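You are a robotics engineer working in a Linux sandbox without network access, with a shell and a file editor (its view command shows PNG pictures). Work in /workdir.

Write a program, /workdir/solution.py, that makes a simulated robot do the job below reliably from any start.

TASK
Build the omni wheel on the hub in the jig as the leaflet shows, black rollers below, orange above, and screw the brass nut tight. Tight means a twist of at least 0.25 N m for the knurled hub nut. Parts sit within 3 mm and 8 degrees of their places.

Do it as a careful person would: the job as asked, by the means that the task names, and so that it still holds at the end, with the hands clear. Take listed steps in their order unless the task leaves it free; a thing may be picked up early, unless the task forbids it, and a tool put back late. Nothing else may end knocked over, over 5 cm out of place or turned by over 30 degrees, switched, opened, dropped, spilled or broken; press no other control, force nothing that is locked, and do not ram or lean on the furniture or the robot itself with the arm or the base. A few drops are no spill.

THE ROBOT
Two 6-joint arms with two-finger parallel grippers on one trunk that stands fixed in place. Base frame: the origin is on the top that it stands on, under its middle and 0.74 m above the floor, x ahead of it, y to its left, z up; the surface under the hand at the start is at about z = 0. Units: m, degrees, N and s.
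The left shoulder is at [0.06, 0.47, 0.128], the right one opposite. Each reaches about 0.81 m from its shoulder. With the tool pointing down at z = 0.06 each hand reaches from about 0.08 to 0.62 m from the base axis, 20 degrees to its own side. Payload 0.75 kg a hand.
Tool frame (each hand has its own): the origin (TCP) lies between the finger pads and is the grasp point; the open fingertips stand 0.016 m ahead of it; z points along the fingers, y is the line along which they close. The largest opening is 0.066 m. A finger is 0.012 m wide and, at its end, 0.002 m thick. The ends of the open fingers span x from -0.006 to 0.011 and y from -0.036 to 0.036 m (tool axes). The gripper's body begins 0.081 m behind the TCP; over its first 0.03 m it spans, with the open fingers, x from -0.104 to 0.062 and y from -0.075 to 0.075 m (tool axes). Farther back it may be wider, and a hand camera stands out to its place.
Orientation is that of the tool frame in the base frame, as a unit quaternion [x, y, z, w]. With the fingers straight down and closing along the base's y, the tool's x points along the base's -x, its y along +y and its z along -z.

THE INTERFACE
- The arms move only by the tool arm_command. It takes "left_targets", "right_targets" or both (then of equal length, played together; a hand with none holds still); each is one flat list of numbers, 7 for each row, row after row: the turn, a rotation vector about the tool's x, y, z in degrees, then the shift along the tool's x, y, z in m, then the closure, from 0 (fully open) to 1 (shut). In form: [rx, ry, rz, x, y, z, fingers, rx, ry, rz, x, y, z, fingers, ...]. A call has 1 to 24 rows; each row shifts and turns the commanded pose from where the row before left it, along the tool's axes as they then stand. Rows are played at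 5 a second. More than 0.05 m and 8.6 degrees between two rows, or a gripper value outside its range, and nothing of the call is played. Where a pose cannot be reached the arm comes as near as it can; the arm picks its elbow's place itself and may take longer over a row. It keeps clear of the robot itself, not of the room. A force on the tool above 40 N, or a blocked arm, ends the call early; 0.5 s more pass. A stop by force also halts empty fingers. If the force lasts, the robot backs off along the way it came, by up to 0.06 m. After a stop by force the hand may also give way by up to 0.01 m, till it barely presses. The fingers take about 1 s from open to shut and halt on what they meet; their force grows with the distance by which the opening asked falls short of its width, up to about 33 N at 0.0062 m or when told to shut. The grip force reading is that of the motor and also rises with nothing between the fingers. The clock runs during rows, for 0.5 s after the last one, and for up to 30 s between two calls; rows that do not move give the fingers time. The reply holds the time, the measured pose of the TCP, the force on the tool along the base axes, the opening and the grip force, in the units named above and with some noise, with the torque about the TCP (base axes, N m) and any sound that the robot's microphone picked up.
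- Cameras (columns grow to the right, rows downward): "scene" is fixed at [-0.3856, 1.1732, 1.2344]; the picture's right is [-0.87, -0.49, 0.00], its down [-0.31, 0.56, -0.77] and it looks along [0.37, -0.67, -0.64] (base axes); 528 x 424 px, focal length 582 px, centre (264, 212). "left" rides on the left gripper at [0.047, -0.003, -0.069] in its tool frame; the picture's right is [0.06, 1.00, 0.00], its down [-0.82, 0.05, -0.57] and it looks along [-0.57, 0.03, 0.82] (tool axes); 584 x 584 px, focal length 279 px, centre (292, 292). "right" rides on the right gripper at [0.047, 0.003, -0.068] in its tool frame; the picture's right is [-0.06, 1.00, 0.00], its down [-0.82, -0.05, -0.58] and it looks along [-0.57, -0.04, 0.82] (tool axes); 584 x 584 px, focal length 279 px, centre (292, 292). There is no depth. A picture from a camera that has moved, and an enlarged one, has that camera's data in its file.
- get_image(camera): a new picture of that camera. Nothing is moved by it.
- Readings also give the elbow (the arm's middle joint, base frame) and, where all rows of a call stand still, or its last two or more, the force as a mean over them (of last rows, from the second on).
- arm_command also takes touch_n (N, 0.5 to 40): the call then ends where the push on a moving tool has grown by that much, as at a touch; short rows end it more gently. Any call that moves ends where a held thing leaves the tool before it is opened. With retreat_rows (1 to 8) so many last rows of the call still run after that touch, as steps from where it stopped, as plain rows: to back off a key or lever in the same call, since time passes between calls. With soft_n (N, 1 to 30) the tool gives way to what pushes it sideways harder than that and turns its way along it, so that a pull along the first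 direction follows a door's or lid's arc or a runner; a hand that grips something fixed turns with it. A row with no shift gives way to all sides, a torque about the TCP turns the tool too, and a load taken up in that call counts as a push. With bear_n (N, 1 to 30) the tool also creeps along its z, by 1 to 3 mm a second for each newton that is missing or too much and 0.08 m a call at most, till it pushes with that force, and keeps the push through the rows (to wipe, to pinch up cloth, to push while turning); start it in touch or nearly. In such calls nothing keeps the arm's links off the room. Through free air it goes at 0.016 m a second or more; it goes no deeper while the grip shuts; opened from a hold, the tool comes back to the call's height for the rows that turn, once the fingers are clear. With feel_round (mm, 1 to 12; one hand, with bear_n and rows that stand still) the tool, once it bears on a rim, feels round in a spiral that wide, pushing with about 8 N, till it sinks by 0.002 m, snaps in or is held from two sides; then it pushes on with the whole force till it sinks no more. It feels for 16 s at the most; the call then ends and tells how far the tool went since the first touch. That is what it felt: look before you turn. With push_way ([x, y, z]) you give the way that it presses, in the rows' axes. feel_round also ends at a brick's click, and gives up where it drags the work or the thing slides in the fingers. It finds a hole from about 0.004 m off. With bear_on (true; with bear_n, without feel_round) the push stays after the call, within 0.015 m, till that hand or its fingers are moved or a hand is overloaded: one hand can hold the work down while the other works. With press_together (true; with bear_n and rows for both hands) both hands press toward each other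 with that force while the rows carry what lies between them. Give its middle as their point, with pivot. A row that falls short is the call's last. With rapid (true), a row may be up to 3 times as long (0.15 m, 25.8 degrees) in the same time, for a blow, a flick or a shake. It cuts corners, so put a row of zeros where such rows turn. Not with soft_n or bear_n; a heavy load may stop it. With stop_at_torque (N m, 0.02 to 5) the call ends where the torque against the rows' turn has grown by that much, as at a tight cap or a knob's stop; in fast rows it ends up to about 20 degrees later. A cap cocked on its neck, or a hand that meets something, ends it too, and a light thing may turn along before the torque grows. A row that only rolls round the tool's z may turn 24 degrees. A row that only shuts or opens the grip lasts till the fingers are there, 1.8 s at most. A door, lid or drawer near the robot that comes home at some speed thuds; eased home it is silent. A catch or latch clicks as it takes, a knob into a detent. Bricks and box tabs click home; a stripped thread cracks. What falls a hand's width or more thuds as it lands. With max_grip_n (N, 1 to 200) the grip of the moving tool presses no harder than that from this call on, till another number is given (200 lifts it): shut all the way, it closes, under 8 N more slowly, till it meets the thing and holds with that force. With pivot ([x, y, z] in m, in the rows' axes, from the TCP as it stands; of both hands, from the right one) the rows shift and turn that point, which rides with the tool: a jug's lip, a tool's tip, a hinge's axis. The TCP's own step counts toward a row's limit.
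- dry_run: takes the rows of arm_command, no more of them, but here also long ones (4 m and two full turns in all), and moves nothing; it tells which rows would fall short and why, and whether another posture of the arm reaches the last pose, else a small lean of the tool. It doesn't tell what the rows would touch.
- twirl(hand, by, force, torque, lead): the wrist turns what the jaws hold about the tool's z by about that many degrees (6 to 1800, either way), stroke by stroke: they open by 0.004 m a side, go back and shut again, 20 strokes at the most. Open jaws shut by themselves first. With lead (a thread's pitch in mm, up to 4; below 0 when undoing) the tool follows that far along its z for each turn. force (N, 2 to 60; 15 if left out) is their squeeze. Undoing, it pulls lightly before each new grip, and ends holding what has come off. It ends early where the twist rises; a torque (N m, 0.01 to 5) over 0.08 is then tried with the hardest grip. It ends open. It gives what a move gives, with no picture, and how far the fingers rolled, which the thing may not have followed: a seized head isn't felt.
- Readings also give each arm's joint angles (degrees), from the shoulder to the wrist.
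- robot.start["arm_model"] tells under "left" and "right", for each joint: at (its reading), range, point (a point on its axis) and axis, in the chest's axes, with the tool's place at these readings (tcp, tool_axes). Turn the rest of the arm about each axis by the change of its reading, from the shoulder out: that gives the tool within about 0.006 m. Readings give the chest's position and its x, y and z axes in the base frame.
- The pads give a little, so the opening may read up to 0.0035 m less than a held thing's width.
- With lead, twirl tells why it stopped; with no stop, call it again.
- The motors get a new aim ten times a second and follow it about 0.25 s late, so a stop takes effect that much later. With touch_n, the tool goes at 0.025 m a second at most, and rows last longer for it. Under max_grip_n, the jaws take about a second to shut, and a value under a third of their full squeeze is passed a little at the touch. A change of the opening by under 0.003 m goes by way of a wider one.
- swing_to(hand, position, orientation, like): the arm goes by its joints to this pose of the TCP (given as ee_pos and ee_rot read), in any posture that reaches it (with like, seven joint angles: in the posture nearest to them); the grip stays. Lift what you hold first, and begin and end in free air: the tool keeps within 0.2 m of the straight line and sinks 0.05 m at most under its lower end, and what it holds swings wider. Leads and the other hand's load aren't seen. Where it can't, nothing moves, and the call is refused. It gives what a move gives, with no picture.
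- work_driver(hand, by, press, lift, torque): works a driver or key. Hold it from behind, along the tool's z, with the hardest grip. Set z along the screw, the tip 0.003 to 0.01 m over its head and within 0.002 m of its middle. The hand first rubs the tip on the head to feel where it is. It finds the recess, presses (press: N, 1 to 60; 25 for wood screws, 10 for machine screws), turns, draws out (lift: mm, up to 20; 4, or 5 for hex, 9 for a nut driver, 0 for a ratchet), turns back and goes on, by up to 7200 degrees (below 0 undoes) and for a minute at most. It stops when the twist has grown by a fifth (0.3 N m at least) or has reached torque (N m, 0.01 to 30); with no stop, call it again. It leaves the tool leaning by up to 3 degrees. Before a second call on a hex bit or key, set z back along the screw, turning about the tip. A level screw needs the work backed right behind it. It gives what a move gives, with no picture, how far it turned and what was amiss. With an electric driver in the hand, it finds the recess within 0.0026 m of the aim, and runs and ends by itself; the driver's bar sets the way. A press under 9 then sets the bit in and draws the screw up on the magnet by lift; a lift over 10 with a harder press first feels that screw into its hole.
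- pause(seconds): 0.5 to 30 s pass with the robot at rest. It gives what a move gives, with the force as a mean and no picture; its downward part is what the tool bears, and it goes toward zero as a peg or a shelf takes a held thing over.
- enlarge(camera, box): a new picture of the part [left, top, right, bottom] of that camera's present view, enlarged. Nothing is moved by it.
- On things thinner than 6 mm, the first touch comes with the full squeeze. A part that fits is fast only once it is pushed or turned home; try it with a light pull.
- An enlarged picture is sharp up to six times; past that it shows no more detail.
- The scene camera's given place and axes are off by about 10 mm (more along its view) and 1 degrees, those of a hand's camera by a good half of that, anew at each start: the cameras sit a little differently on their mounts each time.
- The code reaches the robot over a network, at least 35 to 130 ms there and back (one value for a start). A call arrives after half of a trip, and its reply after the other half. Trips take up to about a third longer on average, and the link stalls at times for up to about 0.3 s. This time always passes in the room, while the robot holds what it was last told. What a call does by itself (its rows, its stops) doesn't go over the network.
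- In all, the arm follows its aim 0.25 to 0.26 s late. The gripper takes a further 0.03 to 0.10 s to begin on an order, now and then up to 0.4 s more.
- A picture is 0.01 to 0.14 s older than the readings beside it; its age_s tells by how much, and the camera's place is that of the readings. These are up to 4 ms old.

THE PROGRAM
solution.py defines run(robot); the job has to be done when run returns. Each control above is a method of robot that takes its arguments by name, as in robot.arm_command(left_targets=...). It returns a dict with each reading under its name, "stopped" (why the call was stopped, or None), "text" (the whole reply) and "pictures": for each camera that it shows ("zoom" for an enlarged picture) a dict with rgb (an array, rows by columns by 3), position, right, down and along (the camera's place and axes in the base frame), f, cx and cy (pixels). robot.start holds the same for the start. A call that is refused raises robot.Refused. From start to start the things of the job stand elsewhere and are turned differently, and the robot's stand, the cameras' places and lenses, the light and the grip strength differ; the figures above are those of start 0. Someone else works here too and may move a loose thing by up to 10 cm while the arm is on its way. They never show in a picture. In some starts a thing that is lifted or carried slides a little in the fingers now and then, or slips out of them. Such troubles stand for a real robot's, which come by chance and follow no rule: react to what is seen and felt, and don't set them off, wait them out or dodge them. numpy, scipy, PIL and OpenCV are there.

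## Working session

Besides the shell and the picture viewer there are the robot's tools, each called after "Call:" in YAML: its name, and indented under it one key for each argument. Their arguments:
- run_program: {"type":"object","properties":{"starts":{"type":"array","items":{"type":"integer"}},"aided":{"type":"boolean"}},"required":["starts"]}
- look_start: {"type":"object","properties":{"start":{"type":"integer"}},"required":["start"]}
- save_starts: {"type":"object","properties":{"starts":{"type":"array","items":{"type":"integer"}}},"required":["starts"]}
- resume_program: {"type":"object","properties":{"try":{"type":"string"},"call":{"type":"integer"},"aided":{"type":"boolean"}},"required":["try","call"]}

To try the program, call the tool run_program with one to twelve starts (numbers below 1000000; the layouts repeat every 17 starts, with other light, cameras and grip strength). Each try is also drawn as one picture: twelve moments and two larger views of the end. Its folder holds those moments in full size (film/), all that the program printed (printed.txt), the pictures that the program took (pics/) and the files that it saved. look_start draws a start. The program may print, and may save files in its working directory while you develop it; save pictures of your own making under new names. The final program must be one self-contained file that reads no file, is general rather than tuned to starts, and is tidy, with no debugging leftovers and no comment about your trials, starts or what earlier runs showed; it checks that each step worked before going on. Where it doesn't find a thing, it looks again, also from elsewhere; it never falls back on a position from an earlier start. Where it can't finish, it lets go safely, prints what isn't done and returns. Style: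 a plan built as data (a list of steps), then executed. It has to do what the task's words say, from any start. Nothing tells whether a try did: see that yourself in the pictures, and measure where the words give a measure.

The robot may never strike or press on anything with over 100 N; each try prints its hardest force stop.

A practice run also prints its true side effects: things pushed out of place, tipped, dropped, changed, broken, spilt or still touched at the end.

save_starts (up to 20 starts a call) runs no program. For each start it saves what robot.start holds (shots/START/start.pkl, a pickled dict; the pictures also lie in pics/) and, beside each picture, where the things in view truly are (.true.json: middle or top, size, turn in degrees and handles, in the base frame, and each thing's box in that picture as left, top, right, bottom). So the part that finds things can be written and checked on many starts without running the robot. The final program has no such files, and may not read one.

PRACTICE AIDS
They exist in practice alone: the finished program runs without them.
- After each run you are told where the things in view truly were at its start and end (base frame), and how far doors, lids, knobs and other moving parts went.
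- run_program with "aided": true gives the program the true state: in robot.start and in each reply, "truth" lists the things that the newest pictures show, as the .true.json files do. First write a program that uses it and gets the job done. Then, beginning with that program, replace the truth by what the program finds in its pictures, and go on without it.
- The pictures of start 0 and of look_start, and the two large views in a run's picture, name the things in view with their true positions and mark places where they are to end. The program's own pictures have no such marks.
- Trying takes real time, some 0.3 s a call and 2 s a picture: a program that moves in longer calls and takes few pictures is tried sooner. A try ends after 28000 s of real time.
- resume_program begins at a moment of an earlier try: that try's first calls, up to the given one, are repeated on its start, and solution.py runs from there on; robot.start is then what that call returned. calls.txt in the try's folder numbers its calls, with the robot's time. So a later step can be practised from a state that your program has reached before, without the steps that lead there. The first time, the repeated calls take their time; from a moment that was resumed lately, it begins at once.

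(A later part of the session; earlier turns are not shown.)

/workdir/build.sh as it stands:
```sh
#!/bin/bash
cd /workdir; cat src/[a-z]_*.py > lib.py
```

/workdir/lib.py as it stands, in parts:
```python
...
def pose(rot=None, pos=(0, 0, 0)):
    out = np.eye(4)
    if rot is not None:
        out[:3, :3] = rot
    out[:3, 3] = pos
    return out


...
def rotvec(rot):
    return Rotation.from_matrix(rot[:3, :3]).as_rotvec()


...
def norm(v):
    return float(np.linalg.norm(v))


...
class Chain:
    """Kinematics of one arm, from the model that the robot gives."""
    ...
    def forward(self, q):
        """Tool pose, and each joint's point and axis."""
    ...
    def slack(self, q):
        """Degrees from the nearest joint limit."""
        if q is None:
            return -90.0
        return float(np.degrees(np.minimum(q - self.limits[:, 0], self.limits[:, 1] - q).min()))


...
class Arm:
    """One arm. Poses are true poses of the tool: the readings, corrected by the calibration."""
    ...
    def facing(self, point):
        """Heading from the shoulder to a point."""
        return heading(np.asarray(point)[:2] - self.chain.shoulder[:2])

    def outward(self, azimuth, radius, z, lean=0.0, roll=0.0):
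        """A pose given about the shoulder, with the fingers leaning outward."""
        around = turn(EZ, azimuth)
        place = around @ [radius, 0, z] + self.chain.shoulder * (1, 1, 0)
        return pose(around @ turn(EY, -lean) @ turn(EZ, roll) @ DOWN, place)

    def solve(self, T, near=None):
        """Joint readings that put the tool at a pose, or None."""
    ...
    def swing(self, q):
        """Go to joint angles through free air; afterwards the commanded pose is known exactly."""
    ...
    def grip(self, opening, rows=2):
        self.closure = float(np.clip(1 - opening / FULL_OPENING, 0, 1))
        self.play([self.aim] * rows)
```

View /workdir/tmp/m1.png

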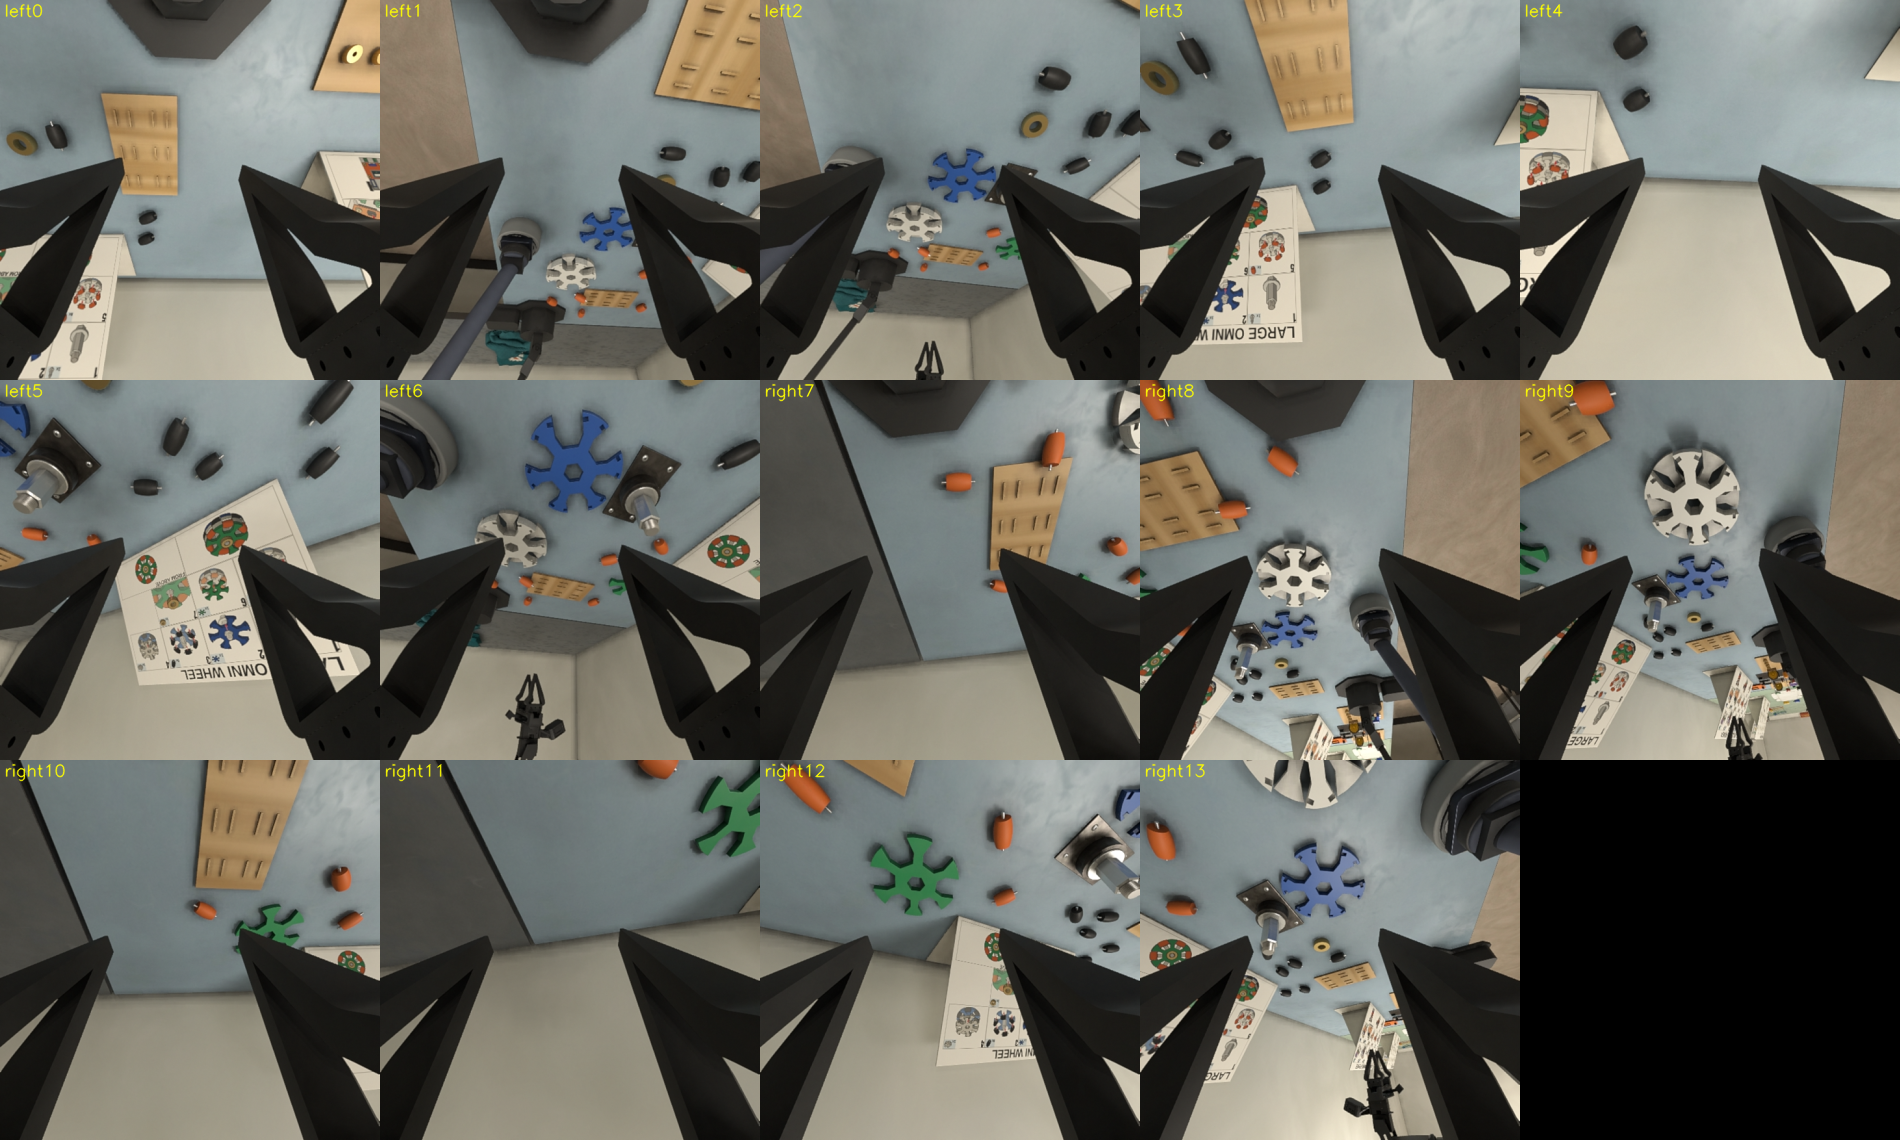

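```bash
cd /workdir && cat > t10.py <<'E'
from tools import *
from lib import *
st,_=pickle.load(open('runs/008_start0/survey.pkl','rb'))
ch=Chain(st['arm_model']['left'], pose(np.array(st["chest axes"]).T, st["chest position"]))
D=pickle.load(open('runs/009_start0/sys.pkl','rb'))
prev=None
for i,(tag,aim,q,q2,f) in enumerate(D[:62]):
    A=ch.forward(aim)[0]; R=ch.forward(q2)[0]
    e=np.concatenate([(R[:3,3]-A[:3,3])*1000,np.degrees(rotvec(R[:3,:3]@A[:3,:3].T))])
    if prev is not None: print(i,tag,'dq',np.degrees(q2-prev),'dq(pic)',np.degrees(q-q2),'err',e)
    prev=q2
E
python t10.py; head -30 runs/009_start0/calls.txt | cut -c1-220
```

```text
1 hold dq [ 0.02 -0.02  0.02 -0.08 -0.09  0.04] dq(pic) [-0.   -0.11  0.17  0.01 -0.15  0.01] err [-3.6   1.77 -7.49  1.03  1.09 -0.23]
2 hold dq [ 0.    0.03 -0.06 -0.    0.04  0.  ] dq(pic) [-0.   -0.12  0.19  0.   -0.18  0.01] err [-3.5   1.67 -7.39  1.03  1.09 -0.22]
3 hold dq [-0.04 -0.01  0.02  0.09 -0.08 -0.06] dq(pic) [ 0.04 -0.09  0.14 -0.09 -0.11  0.08] err [-3.3   1.57 -7.39  0.92  1.09 -0.23]
4 hold dq [-0.01 -0.   -0.02 -0.    0.02  0.1 ] dq(pic) [ 0.05 -0.09  0.15 -0.09 -0.15 -0.03] err [-3.2   1.67 -7.29  0.91  1.1  -0.12]
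5 step dq [ 0.05  0.03 -0.03 -0.07 -0.25  0.07] dq(pic) [-0.01 -0.05  0.07 -0.03 -0.1  -0.1 ] err [-1.81  0.95 -5.95  0.68  0.65 -0.13]
6 step dq [ 0.02  0.02  0.07 -0.06 -0.33  0.03] dq(pic) [-0.04 -0.05  0.03  0.05  0.02 -0.14] err [-0.32  0.54 -5.01  0.44  0.21 -0.14]
7 step dq [-0.02  0.03  0.01  0.08  0.05 -0.04] dq(pic) [-0.02 -0.04  0.03 -0.03 -0.02 -0.11] err [ 0.27  0.72 -3.98  0.32  0.11 -0.16]
8 step dq [ 0.03  0.35 -0.06 -0.07  0.51 -0.07] dq(pic) [-0.06 -0.13  0.19  0.06 -0.13 -0.04] err [-0.13  1.79 -5.55  0.78  0.47 -0.29]
9 step dq [ 0.02 -0.01  0.06 -0.   -0.05  0.02] dq(pic) [-0.06 -0.09  0.12  0.05 -0.07 -0.04] err [ 0.46  1.77 -4.42  0.66  0.26 -0.31]
10 step dq [-0.01 -0.09  0.34  0.08 -0.16 -0.03] dq(pic) [ 0.01  0.02  0.02 -0.05  0.01  0.05] err [ 0.47  2.34 -4.09  0.53  0.16 -0.33]
11 step dq [-0.02  0.07  0.37  0.06 -0.18  0.09] dq(pic) [-0.   -0.05  0.1  -0.07 -0.05 -0.08] err [ 0.47  3.   -5.27  0.52  0.18 -0.23]
12 step dq [ 0.24 -0.02  0.09 -0.05  0.09  0.71] dq(pic) [-0.01 -0.01  0.04 -0.02 -0.04 -0.1 ] err [-0.52  2.06 -4.25  0.5   0.1   0.21]
13 step dq [ 0.04  0.18 -0.09 -0.02  0.07  0.04] dq(pic) [-0.01 -0.03  0.08 -0.03 -0.09 -0.13] err [ 0.18  1.82 -4.04  0.49  0.    0.19]
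14 step dq [0.   0.1  0.06 0.48 0.04 0.01] dq(pic) [ 0.01 -0.1   0.16 -0.   -0.13 -0.12] err [-0.4   0.88 -3.92  0.14  0.25  0.27]
15 step dq [-0.01  0.3   0.09  0.03  0.35 -0.13] dq(pic) [-0.   -0.04  0.11 -0.04 -0.08  0.  ] err [-0.89  2.03 -5.72  0.48  0.61  0.14]
16 step dq [ 0.03  0.    0.03 -0.08 -0.13  0.05] dq(pic) [-0.03 -0.02  0.08  0.04 -0.05 -0.03] err [ 0.13  1.88 -4.61  0.36  0.29  0.12]
17 step dq [-0.02 -0.04  0.14  0.08 -0.01 -0.04] dq(pic) [-0.02  0.03 -0.   -0.02 -0.03 -0.02] err [ 0.45  2.23 -3.71  0.23  0.19  0.1 ]
18 step dq [0.07 0.23 0.2  0.02 0.3  0.07] dq(pic) [ 0.04 -0.02 -0.02 -0.04  0.03  0.03] err [-0.73  3.07 -5.51  0.56  0.55  0.08]
19 step dq [ 0.22  0.14 -0.12 -0.1   0.05  0.24] dq(pic) [-0.05 -0.01  0.03  0.07 -0.02 -0.08] err [-0.7   1.7  -4.82  0.55  0.35  0.07]
20 step dq [ 0.    0.11  0.06 -0.01 -0.01  0.  ] dq(pic) [-0.06  0.04 -0.07  0.07  0.03 -0.11] err [-0.08  1.94 -4.83  0.54  0.25  0.05]
21 step dq [ 0.01 -0.    0.2   0.08 -0.11 -0.01] dq(pic) [-0.03  0.    0.03  0.01 -0.01 -0.05] err [ 0.15  2.07 -4.54  0.42  0.16  0.03]
22 step dq [ 0.03  0.02  0.02 -0.   -0.04  0.03] dq(pic) [-0.02 -0.02  0.06  0.02 -0.05 -0.08] err [ 0.89  1.9  -3.55  0.29 -0.05  0.01]
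23 step dq [ 0.14  0.38 -0.11  0.04  0.3   0.13] dq(pic) [ 0.   -0.09  0.16 -0.04 -0.14 -0.07] err [ 0.32  1.42 -4.97  0.51  0.2  -0.01]
24 step dq [-0.02 -0.05  0.35  0.08 -0.22 -0.04] dq(pic) [ 0.03 -0.05  0.09 -0.11 -0.03 -0.01] err [ 0.46  1.94 -5.09  0.38  0.1  -0.03]
25 step dq [ 0.03  0.05 -0.03 -0.02  0.3   0.03] dq(pic) [-0.   -0.02  0.03 -0.09 -0.08 -0.05] err [-1.18  2.42 -6.67  0.73  0.54 -0.02]
26 step dq [ 0.03  0.04 -0.08  0.17  0.05 -0.01] dq(pic) [-0.03 -0.07  0.14 -0.05 -0.13 -0.05] err [-2.41  1.7  -7.85  0.75  0.86 -0.  ]
27 step dq [-0.   -0.03  0.05  0.   -0.02 -0.  ] dq(pic) [-0.03 -0.02  0.05 -0.05 -0.04 -0.05] err [-3.35  1.77 -9.14  0.87  1.07  0.02]
28 step dq [ 0.    0.02 -0.06 -0.    0.04  0.  ] dq(pic) [-0.04 -0.05  0.09 -0.05 -0.08 -0.06] err [ -4.08   1.64 -10.33   1.     1.28   0.03]
29 step dq [-0.02 -0.01 -0.17 -0.07 -0.06  0.  ] dq(pic) [-0.   -0.04  0.01  0.01  0.01 -0.06] err [ -3.9    1.2  -10.62   1.01   1.26   0.05]
30 step dq [-0.06  0.02 -0.16 -0.08  0.05 -0.04] dq(pic) [ 0.03 -0.06  0.11 -0.19 -0.12 -0.05] err [ -3.83   1.37 -11.31   1.13   1.36   0.07]
31 step dq [-0.09  0.03 -0.03 -0.06 -0.25 -0.08] dq(pic) [ 0.02 -0.08  0.11 -0.07 -0.1  -0.11] err [ -3.25   1.43 -12.71   1.15   1.34   0.09]
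32 step dq [-0.03 -0.04 -0.13 -0.08  0.08 -0.01] dq(pic) [-0.04 -0.04  0.07 -0.   -0.1  -0.17] err [ -3.47   1.58 -13.01   1.27   1.43   0.11]
33 step dq [-0.03 -0.   -0.03  0.09 -0.04 -0.05] dq(pic) [-0.01 -0.05  0.08 -0.02 -0.09 -0.13] err [ -4.09   1.33 -14.12   1.28   1.65   0.13]
34 step dq [ 0.02 -0.06  0.04 -0.15 -0.16  0.06] dq(pic) [-0.01 -0.01  0.03  0.03 -0.03 -0.17] err [ -4.4    1.28 -15.12   1.4    1.63   0.15]
35 step dq [-0.04  0.08 -0.25 -0.08  0.08 -0.02] dq(pic) [-0.03 -0.1   0.14 -0.04 -0.18 -0.16] err [ -4.21   1.12 -15.84   1.53   1.72   0.17]
36 step dq [-0.   -0.13  0.16 -0.06 -0.28  0.01] dq(pic) [-0.03  0.01 -0.03  0.01  0.08 -0.17] err [ -4.62   1.06 -16.85   1.53   1.71   0.19]
37 step dq [-0.11  0.05 -0.24  0.11 -0.05 -0.24] dq(pic) [ 0.   -0.06  0.14 -0.1  -0.1   0.02] err [ -4.13   0.6  -17.37   1.43   1.8    0.09]
38 step dq [-0.06  0.   -0.22 -0.08  0.13  0.08] dq(pic) [-0.   -0.09  0.14 -0.02 -0.12 -0.13] err [ -4.03   0.74 -17.59   1.55   1.9    0.23]
39 step dq [-0.02 -0.04 -0.    0.02 -0.12 -0.14] dq(pic) [ 0.01 -0.08  0.14 -0.04 -0.11  0.01] err [ -4.44   0.47 -18.52   1.56   1.99   0.13]
40 step dq [-0.04 -0.04 -0.07  0.01 -0.05  0.07] dq(pic) [-0.03 -0.09  0.1  -0.05 -0.04 -0.12] err [ -4.63   0.29 -19.15   1.56   2.1    0.26]
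41 step dq [-0.11 -0.   -0.21 -0.07  0.13 -0.1 ] dq(pic) [-0.03 -0.04  0.05  0.03 -0.1  -0.07] err [ -4.23   0.82 -19.38   1.68   2.19   0.28]
42 step dq [-0.09  0.05 -0.25  0.02  0.19 -0.55] dq(pic) [-0.02 -0.16  0.26  0.02 -0.27 -0.1 ] err [ -4.22   1.04 -19.91   1.82   2.39  -0.16]
43 step dq [-0.07 -0.44  0.18 -0.14 -0.97 -0.05] dq(pic) [ 0.04 -0.04  0.03 -0.07  0.   -0.11] err [ -2.21   0.05 -18.15   1.25   1.57  -0.14]
44 step dq [-0.01  0.01 -0.05  0.    0.04 -0.01] dq(pic) [ 0.04 -0.08  0.1  -0.08 -0.05 -0.11] err [ -2.9   -0.03 -19.29   1.37   1.78  -0.12]
45 step dq [ 0.02 -0.02 -0.2  -0.02  0.39  0.02] dq(pic) [-0.01 -0.08  0.1  -0.06 -0.14 -0.15] err [ -4.08   0.07 -19.44   1.6    2.11  -0.1 ]
46 step dq [-0.05 -0.04 -0.01 -0.07 -0.04 -0.04] dq(pic) [-0.06 -0.06  0.09  0.02 -0.15 -0.23] err [ -4.26   0.38 -20.39   1.72   2.21  -0.08]
47 step dq [-0.14 -0.07 -0.26  0.04  0.01 -0.27] dq(pic) [-0.03 -0.01  0.02 -0.04 -0.09 -0.11] err [ -3.44   0.38 -19.74   1.62   2.19  -0.18]
48 step dq [-0.   -0.04 -0.   -0.08 -0.04  0.01] dq(pic) [-0.03 -0.01  0.03  0.04 -0.03 -0.12] err [ -3.92   0.38 -20.69   1.73   2.29  -0.16]
49 step dq [-0.   -0.26 -0.07 -0.28 -0.18 -0.06] dq(pic) [-0.07 -0.16  0.11  0.07 -0.24 -0.2 ] err [ -3.29   0.38 -19.35   1.74   1.93  -0.24]
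50 step dq [-0.26 -0.11  0.    0.13 -0.13 -0.28] dq(pic) [ 0.   -0.02 -0.04 -0.   -0.   -0.04] err [ -2.56   1.37 -19.71   1.63   2.03  -0.24]
51 step dq [ 0.03 -0.04 -0.14 -0.08  0.09  0.05] dq(pic) [-0.04  0.    0.04  0.08 -0.06 -0.11] err [ -3.13   1.05 -19.98   1.75   2.13  -0.21]
52 step dq [-0.03  0.02 -0.13  0.08  0.2  -0.05] dq(pic) [-0.01 -0.07  0.16 -0.02 -0.19 -0.06] err [ -3.99   1.04 -20.84   1.86   2.46  -0.2 ]
53 step dq [ 0.01 -0.45  0.03 -0.24 -0.58  0.07] dq(pic) [-0.04 -0.08  0.14  0.08 -0.12 -0.13] err [ -2.85   0.22 -18.21   1.52   1.76  -0.17]
54 step dq [-0.03 -0.07 -0.07  0.02 -0.02 -0.03] dq(pic) [-0.09  0.   -0.07  0.04  0.07 -0.15] err [ -3.21  -0.   -18.59   1.52   1.86  -0.16]
55 step dq [-0.02  0.   -0.1   0.    0.1  -0.03] dq(pic) [-0.06 -0.03  0.02  0.04 -0.02 -0.12] err [ -2.25   0.22 -16.71   1.41   1.64  -0.18]
56 step dq [-0.   -0.02  0.09  0.   -0.07 -0.  ] dq(pic) [-0.06 -0.05  0.04  0.03  0.12 -0.13] err [ -1.59   0.44 -15.64   1.29   1.43  -0.19]
57 step dq [ 0.   -0.02 -0.06 -0.02  0.24  0.  ] dq(pic) [-0.06 -0.04  0.07  0.04 -0.08 -0.12] err [ -1.23   0.95 -13.88   1.29   1.33  -0.21]
58 step dq [-0.06 -0.04  0.04  0.17  0.01 -0.1 ] dq(pic) [ 0.01 -0.05  0.09 -0.11 -0.04 -0.03] err [ -0.66   1.17 -12.41   1.06   1.23  -0.23]
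59 step dq [ 0.06  0.01 -0.01 -0.17 -0.01  0.09] dq(pic) [-0.04 -0.04  0.08  0.07 -0.06 -0.13] err [  0.21   1.28 -11.05   1.05   0.9   -0.24]
60 step dq [-0.03 -0.    0.13  0.2   0.3   0.28] dq(pic) [-0.01 -0.01  0.02  0.01 -0.   -0.08] err [ -0.52   2.08 -10.49   1.03   1.16   0.08]
61 step dq [ 0.02  0.03 -0.04  0.04 -0.31 -0.11] dq(pic) [-0.01 -0.04  0.1  -0.03 -0.19  0.04] err [ 1.06  1.18 -9.04  0.69  0.71 -0.06]
1 2.0 s swing_to
2 4.0 s swing_to
3 6.1 s swing_to
4 7.0 s arm_command
5 7.2 s enlarge
6 8.0 s arm_command
7 8.3 s enlarge
8 9.2 s arm_command
9 9.3 s enlarge
10 10.2 s arm_command
11 10.3 s enlarge
12 11.2 s arm_command
13 11.4 s enlarge
14 12.3 s arm_command
15 12.4 s enlarge
16 13.3 s arm_command
17 13.4 s enlarge
18 14.3 s arm_command
19 14.4 s enlarge
20 15.3 s arm_command
21 15.4 s enlarge
22 16.3 s arm_command
23 16.4 s enlarge
24 17.4 s arm_command
25 17.5 s enlarge
26 18.4 s arm_command
27 18.5 s enlarge
28 19.4 s arm_command
29 19.6 s enlarge
30 20.5 s arm_command
```

```bash
cd /workdir && cat > exp_survey.py <<'E'
import pickle
def run(robot):
    A={s:Arm(robot,s) for s in ('left','right')}; out=[]
    for s,a in A.items(): a.swing(a.solve(a.outward(a.sign*5,0.22,0.24)))
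    for s,a in A.items():
        for r,z,lean,azs in ((0.16,0.24,0,(0,-85)),(0.27,0.24,10,(-75,-10)),(0.40,0.24,15,(-8,-38,-72))):
            for az in azs:
                a.swing(a.solve(a.outward(a.sign*az,r,z,lean)))
                out.append((s,'wide',a.opening,robot.get_image(camera=s)['pictures'][s]))
                if (r,az)==(0.27,-75):
                    for op in (0.025,0.066):
                        a.grip(op); out.append((s,'zoom',a.opening,robot.enlarge(camera=s,box=[142,140,442,440])['pictures']['zoom']))
        P=np.array([0.33,0.05,0.03]); az=a.facing(P); R=norm((P-a.chain.shoulder)[:2])
        for d,lean,roll in ((0.17,12,-80),(0.17,22,80),(0.2,32,0)):
            lean+=8*(s=='right')
            q=a.solve(a.outward(az,R-d*np.sin(np.radians(lean)),0.03+d*np.cos(np.radians(lean)),lean,roll))
            if a.chain.slack(q)<2: print('skip',s,roll); continue
            a.swing(q); out.append((s,'hub',a.opening,robot.get_image(camera=s)['pictures'][s]))
        a.swing(a.solve(a.outward(a.sign*5,0.22,0.24)))
    pickle.dump(({k:v for k,v in robot.start.items()},out),open('survey.pkl','wb'))
E
./build.sh; cat lib.py exp_survey.py > solution.py; python -c "
import pickle,numpy as np
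st,_=pickle.load(open('runs/008_start0/survey.pkl','rb')); print(st['arm_model']['left']['range'])"
```

```text
[[-175.0, 175.0], [-104.0, 70.0], [0.0, 0.0], [2.0, 178.0], [-175.0, 175.0], [-105.0, 126.0], [-175.0, 175.0]]
```

Call:
run_program:
  starts: [0,1,2,3,4,5,6,7,8]

```text
start 0: the program ran to its end; ended at 55 s after 52 calls; force stops 0; side effects: none; picture: runs/010_start0/film.png
truly, at the start (base frame, m): slotted plate middle [0.216, 0.035, 0.006], turned 178.0 degrees; middle plate middle [0.145, -0.148, 0.015], turned -167.0 degrees; cover plate middle [0.503, -0.209, 0.006], turned 76.0 degrees; wheel roller middle [0.395, 0.22, 0.013], turned -65.0 degrees; wheel roller middle [0.278, 0.254, 0.013], turned -179.0 degrees; wheel roller middle [0.536, 0.38, 0.013], turned 121.0 degrees; wheel roller middle [0.451, 0.239, 0.013], turned -84.0 degrees; wheel roller middle [0.463, 0.391, 0.013], turned -61.0 degrees; wheel roller middle [0.424, 0.139, 0.013], turned -125.0 degrees; wheel roller middle [0.224, -0.432, 0.013], turned 86.0 degrees; wheel roller middle [0.458, -0.048, 0.013], turned -33.0 degrees; wheel roller middle [0.373, -0.13, 0.013], turned -138.0 degrees; wheel roller middle [0.198, -0.298, 0.016], turned 170.0 degrees; wheel roller middle [0.442, -0.356, 0.013], turned 62.0 degrees; wheel roller middle [0.102, -0.344, 0.013], turned -47.0 degrees; knurled hub nut middle [0.294, 0.186, 0.007], turned -85.0 degrees
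truly, at the end (base frame, m): slotted plate middle [0.216, 0.035, 0.006], turned 178.0 degrees; middle plate middle [0.145, -0.148, 0.015], turned -167.0 degrees; cover plate middle [0.503, -0.209, 0.006], turned 76.0 degrees; wheel roller middle [0.395, 0.22, 0.013], turned -65.0 degrees; wheel roller middle [0.278, 0.254, 0.013], turned -179.0 degrees; wheel roller middle [0.536, 0.38, 0.013], turned 121.0 degrees; wheel roller middle [0.451, 0.239, 0.013], turned -84.0 degrees; wheel roller middle [0.463, 0.391, 0.013], turned -61.0 degrees; wheel roller middle [0.424, 0.139, 0.013], turned -125.0 degrees; wheel roller middle [0.224, -0.432, 0.013], turned 86.0 degrees; wheel roller middle [0.458, -0.048, 0.013], turned -33.0 degrees; wheel roller middle [0.373, -0.13, 0.013], turned -138.0 degrees; wheel roller middle [0.198, -0.298, 0.016], turned 170.0 degrees; wheel roller middle [0.442, -0.356, 0.013], turned 62.0 degrees; wheel roller middle [0.102, -0.344, 0.013], turned -47.0 degrees; knurled hub nut middle [0.294, 0.186, 0.007], turned -85.0 degrees

start 1: the program ran to its end; ended at 51 s after 52 calls; force stops 0; side effects: none; picture: runs/010_start1/film.png
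truly, at the start (base frame, m): slotted plate middle [0.233, 0.203, 0.006], turned -47.0 degrees; middle plate middle [0.166, -0.135, 0.015], turned 172.0 degrees; cover plate middle [0.373, -0.11, 0.006], turned -76.0 degrees; wheel roller middle [0.419, 0.233, 0.013], turned -106.0 degrees; wheel roller middle [0.261, 0.43, 0.021], turned -11.0 degrees; wheel roller middle [0.431, 0.466, 0.013], turned -136.0 degrees; wheel roller middle [0.39, 0.084, 0.013], turned -19.0 degrees; wheel roller middle [0.122, 0.339, 0.013], turned 165.0 degrees; wheel roller middle [0.209, 0.523, 0.013], turned 14.0 degrees; wheel roller middle [0.127, 0.022, 0.013], turned 74.0 degrees; wheel roller middle [0.032, -0.204, 0.013], turned -51.0 degrees; wheel roller middle [0.203, 0.043, 0.013], turned 65.0 degrees; wheel roller middle [0.243, -0.469, 0.013], turned 94.0 degrees; wheel roller middle [0.411, -0.385, 0.013], turned -15.0 degrees; wheel roller middle [0.442, -0.264, 0.013], turned 179.0 degrees; knurled hub nut middle [0.426, 0.383, 0.007], turned -100.0 degrees
truly, at the end (base frame, m): slotted plate middle [0.233, 0.203, 0.006], turned -47.0 degrees; middle plate middle [0.166, -0.135, 0.015], turned 172.0 degrees; cover plate middle [0.373, -0.11, 0.006], turned -76.0 degrees; wheel roller middle [0.419, 0.233, 0.013], turned -106.0 degrees; wheel roller middle [0.261, 0.43, 0.021], turned -11.0 degrees; wheel roller middle [0.431, 0.466, 0.013], turned -136.0 degrees; wheel roller middle [0.39, 0.084, 0.013], turned -19.0 degrees; wheel roller middle [0.122, 0.339, 0.013], turned 165.0 degrees; wheel roller middle [0.209, 0.523, 0.013], turned 14.0 degrees; wheel roller middle [0.127, 0.022, 0.013], turned 74.0 degrees; wheel roller middle [0.032, -0.204,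 0.013], turned -51.0 degrees; wheel roller middle [0.203, 0.043, 0.013], turned 65.0 degrees; wheel roller middle [0.243, -0.469, 0.013], turned 94.0 degrees; wheel roller middle [0.411, -0.385, 0.013], turned -15.0 degrees; wheel roller middle [0.442, -0.264, 0.013], turned 179.0 degrees; knurled hub nut middle [0.426, 0.383, 0.007], turned -100.0 degrees

start 2: the program ran to its end; ended at 51 s after 52 calls; force stops 0; side effects: none; picture: runs/010_start2/film.png
truly, at the start (base frame, m): slotted plate middle [0.221, 0.144, 0.006], turned -94.0 degrees; middle plate middle [0.172, -0.141, 0.015], turned 77.0 degrees; cover plate middle [0.396, -0.245, 0.006], turned -78.0 degrees; wheel roller middle [0.438, 0.349, 0.021], turned -110.0 degrees; wheel roller middle [0.186, -0.009, 0.013], turned -62.0 degrees; wheel roller middle [0.5, 0.12, 0.013], turned 86.0 degrees; wheel roller middle [0.465, 0.034, 0.013], turned 127.0 degrees; wheel roller middle [0.2, 0.313, 0.013], turned -134.0 degrees; wheel roller middle [0.401, 0.102, 0.013], turned -151.0 degrees; wheel roller middle [0.5, -0.488, 0.013], turned -38.0 degrees; wheel roller middle [0.263, -0.331, 0.013], turned 176.0 degrees; wheel roller middle [0.174, -0.289, 0.013], turned 34.0 degrees; wheel roller middle [0.587, -0.285, 0.013], turned 19.0 degrees; wheel roller middle [0.473, -0.074, 0.013], turned -179.0 degrees; wheel roller middle [0.21, -0.564, 0.013], turned -9.0 degrees; knurled hub nut middle [0.431, 0.176, 0.007], turned -60.0 degrees
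truly, at the end (base frame, m): slotted plate middle [0.221, 0.144, 0.006], turned -94.0 degrees; middle plate middle [0.172, -0.141, 0.015], turned 77.0 degrees; cover plate middle [0.396, -0.245, 0.006], turned -78.0 degrees; wheel roller middle [0.438, 0.349, 0.021], turned -110.0 degrees; wheel roller middle [0.186, -0.009, 0.013], turned -62.0 degrees; wheel roller middle [0.5, 0.12, 0.013], turned 86.0 degrees; wheel roller middle [0.465, 0.034, 0.013], turned 127.0 degrees; wheel roller middle [0.2, 0.313, 0.013], turned -134.0 degrees; wheel roller middle [0.401, 0.102, 0.013], turned -151.0 degrees; wheel roller middle [0.5, -0.488, 0.013], turned -38.0 degrees; wheel roller middle [0.263, -0.331, 0.013], turned 176.0 degrees; wheel roller middle [0.174, -0.289, 0.013], turned 34.0 degrees; wheel roller middle [0.587, -0.285, 0.013], turned 19.0 degrees; wheel roller middle [0.473, -0.074, 0.013], turned -179.0 degrees; wheel roller middle [0.21, -0.564, 0.013], turned -9.0 degrees; knurled hub nut middle [0.431, 0.176, 0.007], turned -60.0 degrees

start 3: the program ran to its end; ended at 49 s after 52 calls; force stops 0; side effects: none; picture: runs/010_start3/film.png
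truly, at the start (base frame, m): slotted plate middle [0.179, 0.275, 0.006], turned -16.0 degrees; middle plate middle [0.137, 0.026, 0.015], turned 0.0 degrees; cover plate middle [0.581, -0.131, 0.006], turned -104.0 degrees; wheel roller middle [0.349, 0.312, 0.013], turned 113.0 degrees; wheel roller middle [0.461, 0.317, 0.013], turned -31.0 degrees; wheel roller middle [0.411, 0.582, 0.013], turned 30.0 degrees; wheel roller middle [0.472, 0.245, 0.013], turned -59.0 degrees; wheel roller middle [0.383, 0.171, 0.013], turned 61.0 degrees; wheel roller middle [0.478, 0.437, 0.013], turned 117.0 degrees; wheel roller middle [0.06, -0.272, 0.013], turned 40.0 degrees; wheel roller middle [0.329, -0.4, 0.013], turned 84.0 degrees; wheel roller middle [0.305, -0.046, 0.013], turned 91.0 degrees; wheel roller middle [0.446, -0.365, 0.013], turned -84.0 degrees; wheel roller middle [0.132, -0.277, 0.013], turned -39.0 degrees; wheel roller middle [0.425, -0.013, 0.013], turned -69.0 degrees; knurled hub nut middle [0.47, 0.516, 0.007], turned -81.0 degrees
truly, at the end (base frame, m): slotted plate middle [0.179, 0.275, 0.006], turned -16.0 degrees; middle plate middle [0.137, 0.026, 0.015], turned 0.0 degrees; cover plate middle [0.581, -0.131, 0.006], turned -104.0 degrees; wheel roller middle [0.349, 0.312, 0.013], turned 113.0 degrees; wheel roller middle [0.461, 0.317, 0.013], turned -31.0 degrees; wheel roller middle [0.411, 0.582, 0.013], turned 30.0 degrees; wheel roller middle [0.472, 0.245, 0.013], turned -59.0 degrees; wheel roller middle [0.383, 0.171, 0.013], turned 61.0 degrees; wheel roller middle [0.478, 0.437, 0.013], turned 117.0 degrees; wheel roller middle [0.06, -0.272, 0.013], turned 40.0 degrees; wheel roller middle [0.329, -0.4, 0.013], turned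 84.0 degrees; wheel roller middle [0.305, -0.046, 0.013], turned 91.0 degrees; wheel roller middle [0.446, -0.365, 0.013], turned -84.0 degrees; wheel roller middle [0.132, -0.277, 0.013], turned -39.0 degrees; wheel roller middle [0.425, -0.013, 0.013], turned -69.0 degrees; knurled hub nut middle [0.47, 0.516, 0.007], turned -81.0 degrees

start 4: the program ran to its end; ended at 51 s after 52 calls; force stops 0; side effects: none; picture: runs/010_start4/film.png
truly, at the start (base frame, m): slotted plate middle [0.275, 0.175, 0.006], turned -78.0 degrees; middle plate middle [0.13, -0.136, 0.015], turned -79.0 degrees; cover plate middle [0.369, -0.187, 0.006], turned -55.0 degrees; wheel roller middle [0.202, 0.043, 0.013], turned -80.0 degrees; wheel roller middle [0.482, 0.261, 0.013], turned 162.0 degrees; wheel roller middle [0.279, 0.302, 0.021], turned 72.0 degrees; wheel roller middle [0.263, 0.493, 0.013], turned -101.0 degrees; wheel roller middle [0.393, 0.42, 0.018], turned -100.0 degrees; wheel roller middle [0.545, 0.338, 0.013], turned 120.0 degrees; wheel roller middle [0.568, -0.251, 0.013], turned 118.0 degrees; wheel roller middle [0.21, -0.441, 0.018], turned -86.0 degrees; wheel roller middle [0.515, -0.457, 0.013], turned -117.0 degrees; wheel roller middle [0.125, -0.326, 0.016], turned 4.0 degrees; wheel roller middle [0.207, -0.371, 0.021], turned 16.0 degrees; wheel roller middle [0.29, -0.517, 0.013], turned -19.0 degrees; knurled hub nut middle [0.429, 0.138, 0.007], turned -121.0 degrees
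truly, at the end (base frame, m): slotted plate middle [0.275, 0.175, 0.006], turned -78.0 degrees; middle plate middle [0.13, -0.136, 0.015], turned -79.0 degrees; cover plate middle [0.369, -0.187, 0.006], turned -55.0 degrees; wheel roller middle [0.202, 0.043, 0.013], turned -80.0 degrees; wheel roller middle [0.482, 0.261, 0.013], turned 162.0 degrees; wheel roller middle [0.279, 0.302, 0.021], turned 72.0 degrees; wheel roller middle [0.263, 0.493, 0.013], turned -101.0 degrees; wheel roller middle [0.393, 0.42, 0.018], turned -100.0 degrees; wheel roller middle [0.545, 0.338, 0.013], turned 120.0 degrees; wheel roller middle [0.568, -0.251, 0.013], turned 118.0 degrees; wheel roller middle [0.21, -0.441, 0.018], turned -86.0 degrees; wheel roller middle [0.515, -0.457, 0.013], turned -117.0 degrees; wheel roller middle [0.125, -0.326, 0.016], turned 4.0 degrees; wheel roller middle [0.207, -0.371, 0.021], turned 16.0 degrees; wheel roller middle [0.29, -0.517, 0.013], turned -19.0 degrees; knurled hub nut middle [0.429, 0.138, 0.007], turned -121.0 degrees

start 5: the program ran to its end; ended at 50 s after 52 calls; force stops 0; side effects: none; picture: runs/010_start5/film.png
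truly, at the start (base frame, m): slotted plate middle [0.213, 0.189, 0.006], turned -171.0 degrees; middle plate middle [0.177, -0.058, 0.015], turned 120.0 degrees; cover plate middle [0.455, -0.145, 0.006], turned -78.0 degrees; wheel roller middle [0.286, 0.546, 0.013], turned 35.0 degrees; wheel roller middle [0.524, 0.457, 0.013], turned -103.0 degrees; wheel roller middle [0.331, 0.315, 0.021], turned -17.0 degrees; wheel roller middle [0.067, 0.336, 0.013], turned 132.0 degrees; wheel roller middle [0.405, 0.23, 0.013], turned 180.0 degrees; wheel roller middle [0.385, 0.147, 0.013], turned 158.0 degrees; wheel roller middle [0.393, -0.336, 0.013], turned 112.0 degrees; wheel roller middle [0.549, -0.302, 0.013], turned -178.0 degrees; wheel roller middle [0.237, -0.385, 0.013], turned 156.0 degrees; wheel roller middle [0.201, -0.255, 0.021], turned 114.0 degrees; wheel roller middle [0.423, -0.026, 0.013], turned 15.0 degrees; wheel roller middle [0.298, -0.416, 0.013], turned -91.0 degrees; knurled hub nut middle [0.484, 0.049, 0.007], turned -158.0 degrees
truly, at the end (base frame, m): slotted plate middle [0.213, 0.189, 0.006], turned -171.0 degrees; middle plate middle [0.177, -0.058, 0.015], turned 120.0 degrees; cover plate middle [0.455, -0.145, 0.006], turned -78.0 degrees; wheel roller middle [0.286, 0.546, 0.013], turned 35.0 degrees; wheel roller middle [0.524, 0.457, 0.013], turned -103.0 degrees; wheel roller middle [0.331, 0.315, 0.021], turned -17.0 degrees; wheel roller middle [0.067, 0.336, 0.013], turned 132.0 degrees; wheel roller middle [0.405, 0.23, 0.013], turned 180.0 degrees; wheel roller middle [0.385, 0.147, 0.013], turned 158.0 degrees; wheel roller middle [0.393, -0.336, 0.013], turned 112.0 degrees; wheel roller middle [0.549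, -0.302, 0.013], turned -178.0 degrees; wheel roller middle [0.237, -0.385, 0.013], turned 156.0 degrees; wheel roller middle [0.201, -0.255, 0.021], turned 114.0 degrees; wheel roller middle [0.423, -0.026, 0.013], turned 15.0 degrees; wheel roller middle [0.298, -0.416, 0.013], turned -91.0 degrees; knurled hub nut middle [0.484, 0.049, 0.007], turned -158.0 degrees

start 6: the program ran to its end; ended at 54 s after 52 calls; force stops 0; side effects: none; picture: runs/010_start6/film.png
truly, at the start (base frame, m): slotted plate middle [0.378, 0.181, 0.006], turned -105.0 degrees; middle plate middle [0.164, -0.149, 0.015], turned -122.0 degrees; cover plate middle [0.524, -0.272, 0.006], turned 80.0 degrees; wheel roller middle [0.262, 0.466, 0.013], turned -78.0 degrees; wheel roller middle [0.176, 0.003, 0.013], turned 10.0 degrees; wheel roller middle [0.475, 0.309, 0.013], turned -158.0 degrees; wheel roller middle [0.07, 0.248, 0.013], turned -85.0 degrees; wheel roller middle [0.236, 0.346, 0.021], turned -39.0 degrees; wheel roller middle [0.492, 0.409, 0.013], turned -14.0 degrees; wheel roller middle [0.312, -0.178, 0.013], turned 99.0 degrees; wheel roller middle [0.091, -0.317, 0.013], turned -98.0 degrees; wheel roller middle [0.396, -0.17, 0.013], turned 128.0 degrees; wheel roller middle [0.334, -0.473, 0.013], turned -141.0 degrees; wheel roller middle [0.36, -0.067, 0.018], turned 8.0 degrees; wheel roller middle [0.336, -0.257, 0.013], turned -167.0 degrees; knurled hub nut middle [0.469, 0.038, 0.007], turned -133.0 degrees
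truly, at the end (base frame, m): slotted plate middle [0.378, 0.181, 0.006], turned -105.0 degrees; middle plate middle [0.164, -0.149, 0.015], turned -122.0 degrees; cover plate middle [0.524, -0.272, 0.006], turned 80.0 degrees; wheel roller middle [0.262, 0.466, 0.013], turned -78.0 degrees; wheel roller middle [0.176, 0.003, 0.013], turned 10.0 degrees; wheel roller middle [0.475, 0.309, 0.013], turned -158.0 degrees; wheel roller middle [0.07, 0.248, 0.013], turned -85.0 degrees; wheel roller middle [0.236, 0.346, 0.021], turned -39.0 degrees; wheel roller middle [0.492, 0.409, 0.013], turned -14.0 degrees; wheel roller middle [0.312, -0.178, 0.013], turned 99.0 degrees; wheel roller middle [0.091, -0.317, 0.013], turned -98.0 degrees; wheel roller middle [0.396, -0.17, 0.013], turned 128.0 degrees; wheel roller middle [0.334, -0.473, 0.013], turned -141.0 degrees; wheel roller middle [0.36, -0.067, 0.018], turned 8.0 degrees; wheel roller middle [0.336, -0.257, 0.013], turned -167.0 degrees; knurled hub nut middle [0.469, 0.038, 0.007], turned -133.0 degrees

start 7: the program ran to its end; ended at 49 s after 52 calls; force stops 0; side effects: none; picture: runs/010_start7/film.png
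truly, at the start (base frame, m): slotted plate middle [0.135, 0.177, 0.006], turned -84.0 degrees; middle plate middle [0.189, -0.193, 0.015], turned 88.0 degrees; cover plate middle [0.506, -0.232, 0.006], turned -32.0 degrees; wheel roller middle [0.256, 0.471, 0.013], turned -122.0 degrees; wheel roller middle [0.396, 0.402, 0.013], turned 16.0 degrees; wheel roller middle [-0.001, 0.303, 0.013], turned -171.0 degrees; wheel roller middle [0.396, 0.289, 0.013], turned -97.0 degrees; wheel roller middle [0.283, 0.235, 0.013], turned -160.0 degrees; wheel roller middle [0.169, 0.066, 0.013], turned 175.0 degrees; wheel roller middle [0.353, -0.502, 0.013], turned -155.0 degrees; wheel roller middle [0.041, -0.338, 0.013], turned -49.0 degrees; wheel roller middle [0.472, -0.425, 0.013], turned -137.0 degrees; wheel roller middle [0.264, -0.471, 0.013], turned -137.0 degrees; wheel roller middle [0.139, 0.002, 0.013], turned -152.0 degrees; wheel roller middle [0.246, -0.363, 0.021], turned -167.0 degrees; knurled hub nut middle [0.368, 0.118, 0.007], turned 101.0 degrees
truly, at the end (base frame, m): slotted plate middle [0.135, 0.177, 0.006], turned -84.0 degrees; middle plate middle [0.189, -0.193, 0.015], turned 88.0 degrees; cover plate middle [0.506, -0.232, 0.006], turned -32.0 degrees; wheel roller middle [0.256, 0.471, 0.013], turned -122.0 degrees; wheel roller middle [0.396, 0.402, 0.013], turned 16.0 degrees; wheel roller middle [-0.001, 0.303, 0.013], turned -171.0 degrees; wheel roller middle [0.396, 0.289, 0.013], turned -97.0 degrees; wheel roller middle [0.283, 0.235, 0.013], turned -160.0 degrees; wheel roller middle [0.169, 0.066, 0.013], turned 175.0 degrees; wheel roller middle [0.353, -0.502, 0.013], turned -155.0 degrees; wheel roller middle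 [0.041, -0.338, 0.013], turned -49.0 degrees; wheel roller middle [0.472, -0.425, 0.013], turned -137.0 degrees; wheel roller middle [0.264, -0.471, 0.013], turned -137.0 degrees; wheel roller middle [0.139, 0.002, 0.013], turned -152.0 degrees; wheel roller middle [0.246, -0.363, 0.021], turned -167.0 degrees; knurled hub nut middle [0.368, 0.118, 0.007], turned 101.0 degrees

start 8: the program ran to its end; ended at 51 s after 52 calls; force stops 0; side effects: none; picture: runs/010_start8/film.png
truly, at the start (base frame, m): slotted plate middle [0.176, 0.094, 0.006], turned -128.0 degrees; middle plate middle [0.117, -0.181, 0.015], turned -61.0 degrees; cover plate middle [0.505, -0.218, 0.006], turned -86.0 degrees; wheel roller middle [0.269, 0.482, 0.013], turned -110.0 degrees; wheel roller middle [0.423, 0.459, 0.013], turned 138.0 degrees; wheel roller middle [0.437, 0.142, 0.013], turned 67.0 degrees; wheel roller middle [0.219, 0.362, 0.021], turned -52.0 degrees; wheel roller middle [0.446, 0.058, 0.013], turned 145.0 degrees; wheel roller middle [0.226, 0.259, 0.013], turned 166.0 degrees; wheel roller middle [0.441, -0.48, 0.013], turned 13.0 degrees; wheel roller middle [0.306, -0.128, 0.013], turned -129.0 degrees; wheel roller middle [0.383, -0.103, 0.013], turned -68.0 degrees; wheel roller middle [0.265, -0.496, 0.013], turned -130.0 degrees; wheel roller middle [0.281, -0.228, 0.013], turned -17.0 degrees; wheel roller middle [0.466, -0.397, 0.013], turned -69.0 degrees; knurled hub nut middle [0.329, 0.119, 0.007], turned 30.0 degrees
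truly, at the end (base frame, m): slotted plate middle [0.176, 0.094, 0.006], turned -128.0 degrees; middle plate middle [0.117, -0.181, 0.015], turned -61.0 degrees; cover plate middle [0.505, -0.218, 0.006], turned -86.0 degrees; wheel roller middle [0.269, 0.482, 0.013], turned -110.0 degrees; wheel roller middle [0.423, 0.459, 0.013], turned 138.0 degrees; wheel roller middle [0.437, 0.142, 0.013], turned 67.0 degrees; wheel roller middle [0.219, 0.362, 0.021], turned -52.0 degrees; wheel roller middle [0.446, 0.058, 0.013], turned 145.0 degrees; wheel roller middle [0.226, 0.259, 0.013], turned 166.0 degrees; wheel roller middle [0.441, -0.48, 0.013], turned 13.0 degrees; wheel roller middle [0.306, -0.128, 0.013], turned -129.0 degrees; wheel roller middle [0.383, -0.103, 0.013], turned -68.0 degrees; wheel roller middle [0.265, -0.496, 0.013], turned -130.0 degrees; wheel roller middle [0.281, -0.228, 0.013], turned -17.0 degrees; wheel roller middle [0.466, -0.397, 0.013], turned -69.0 degrees; knurled hub nut middle [0.329, 0.119, 0.007], turned 30.0 degrees
```

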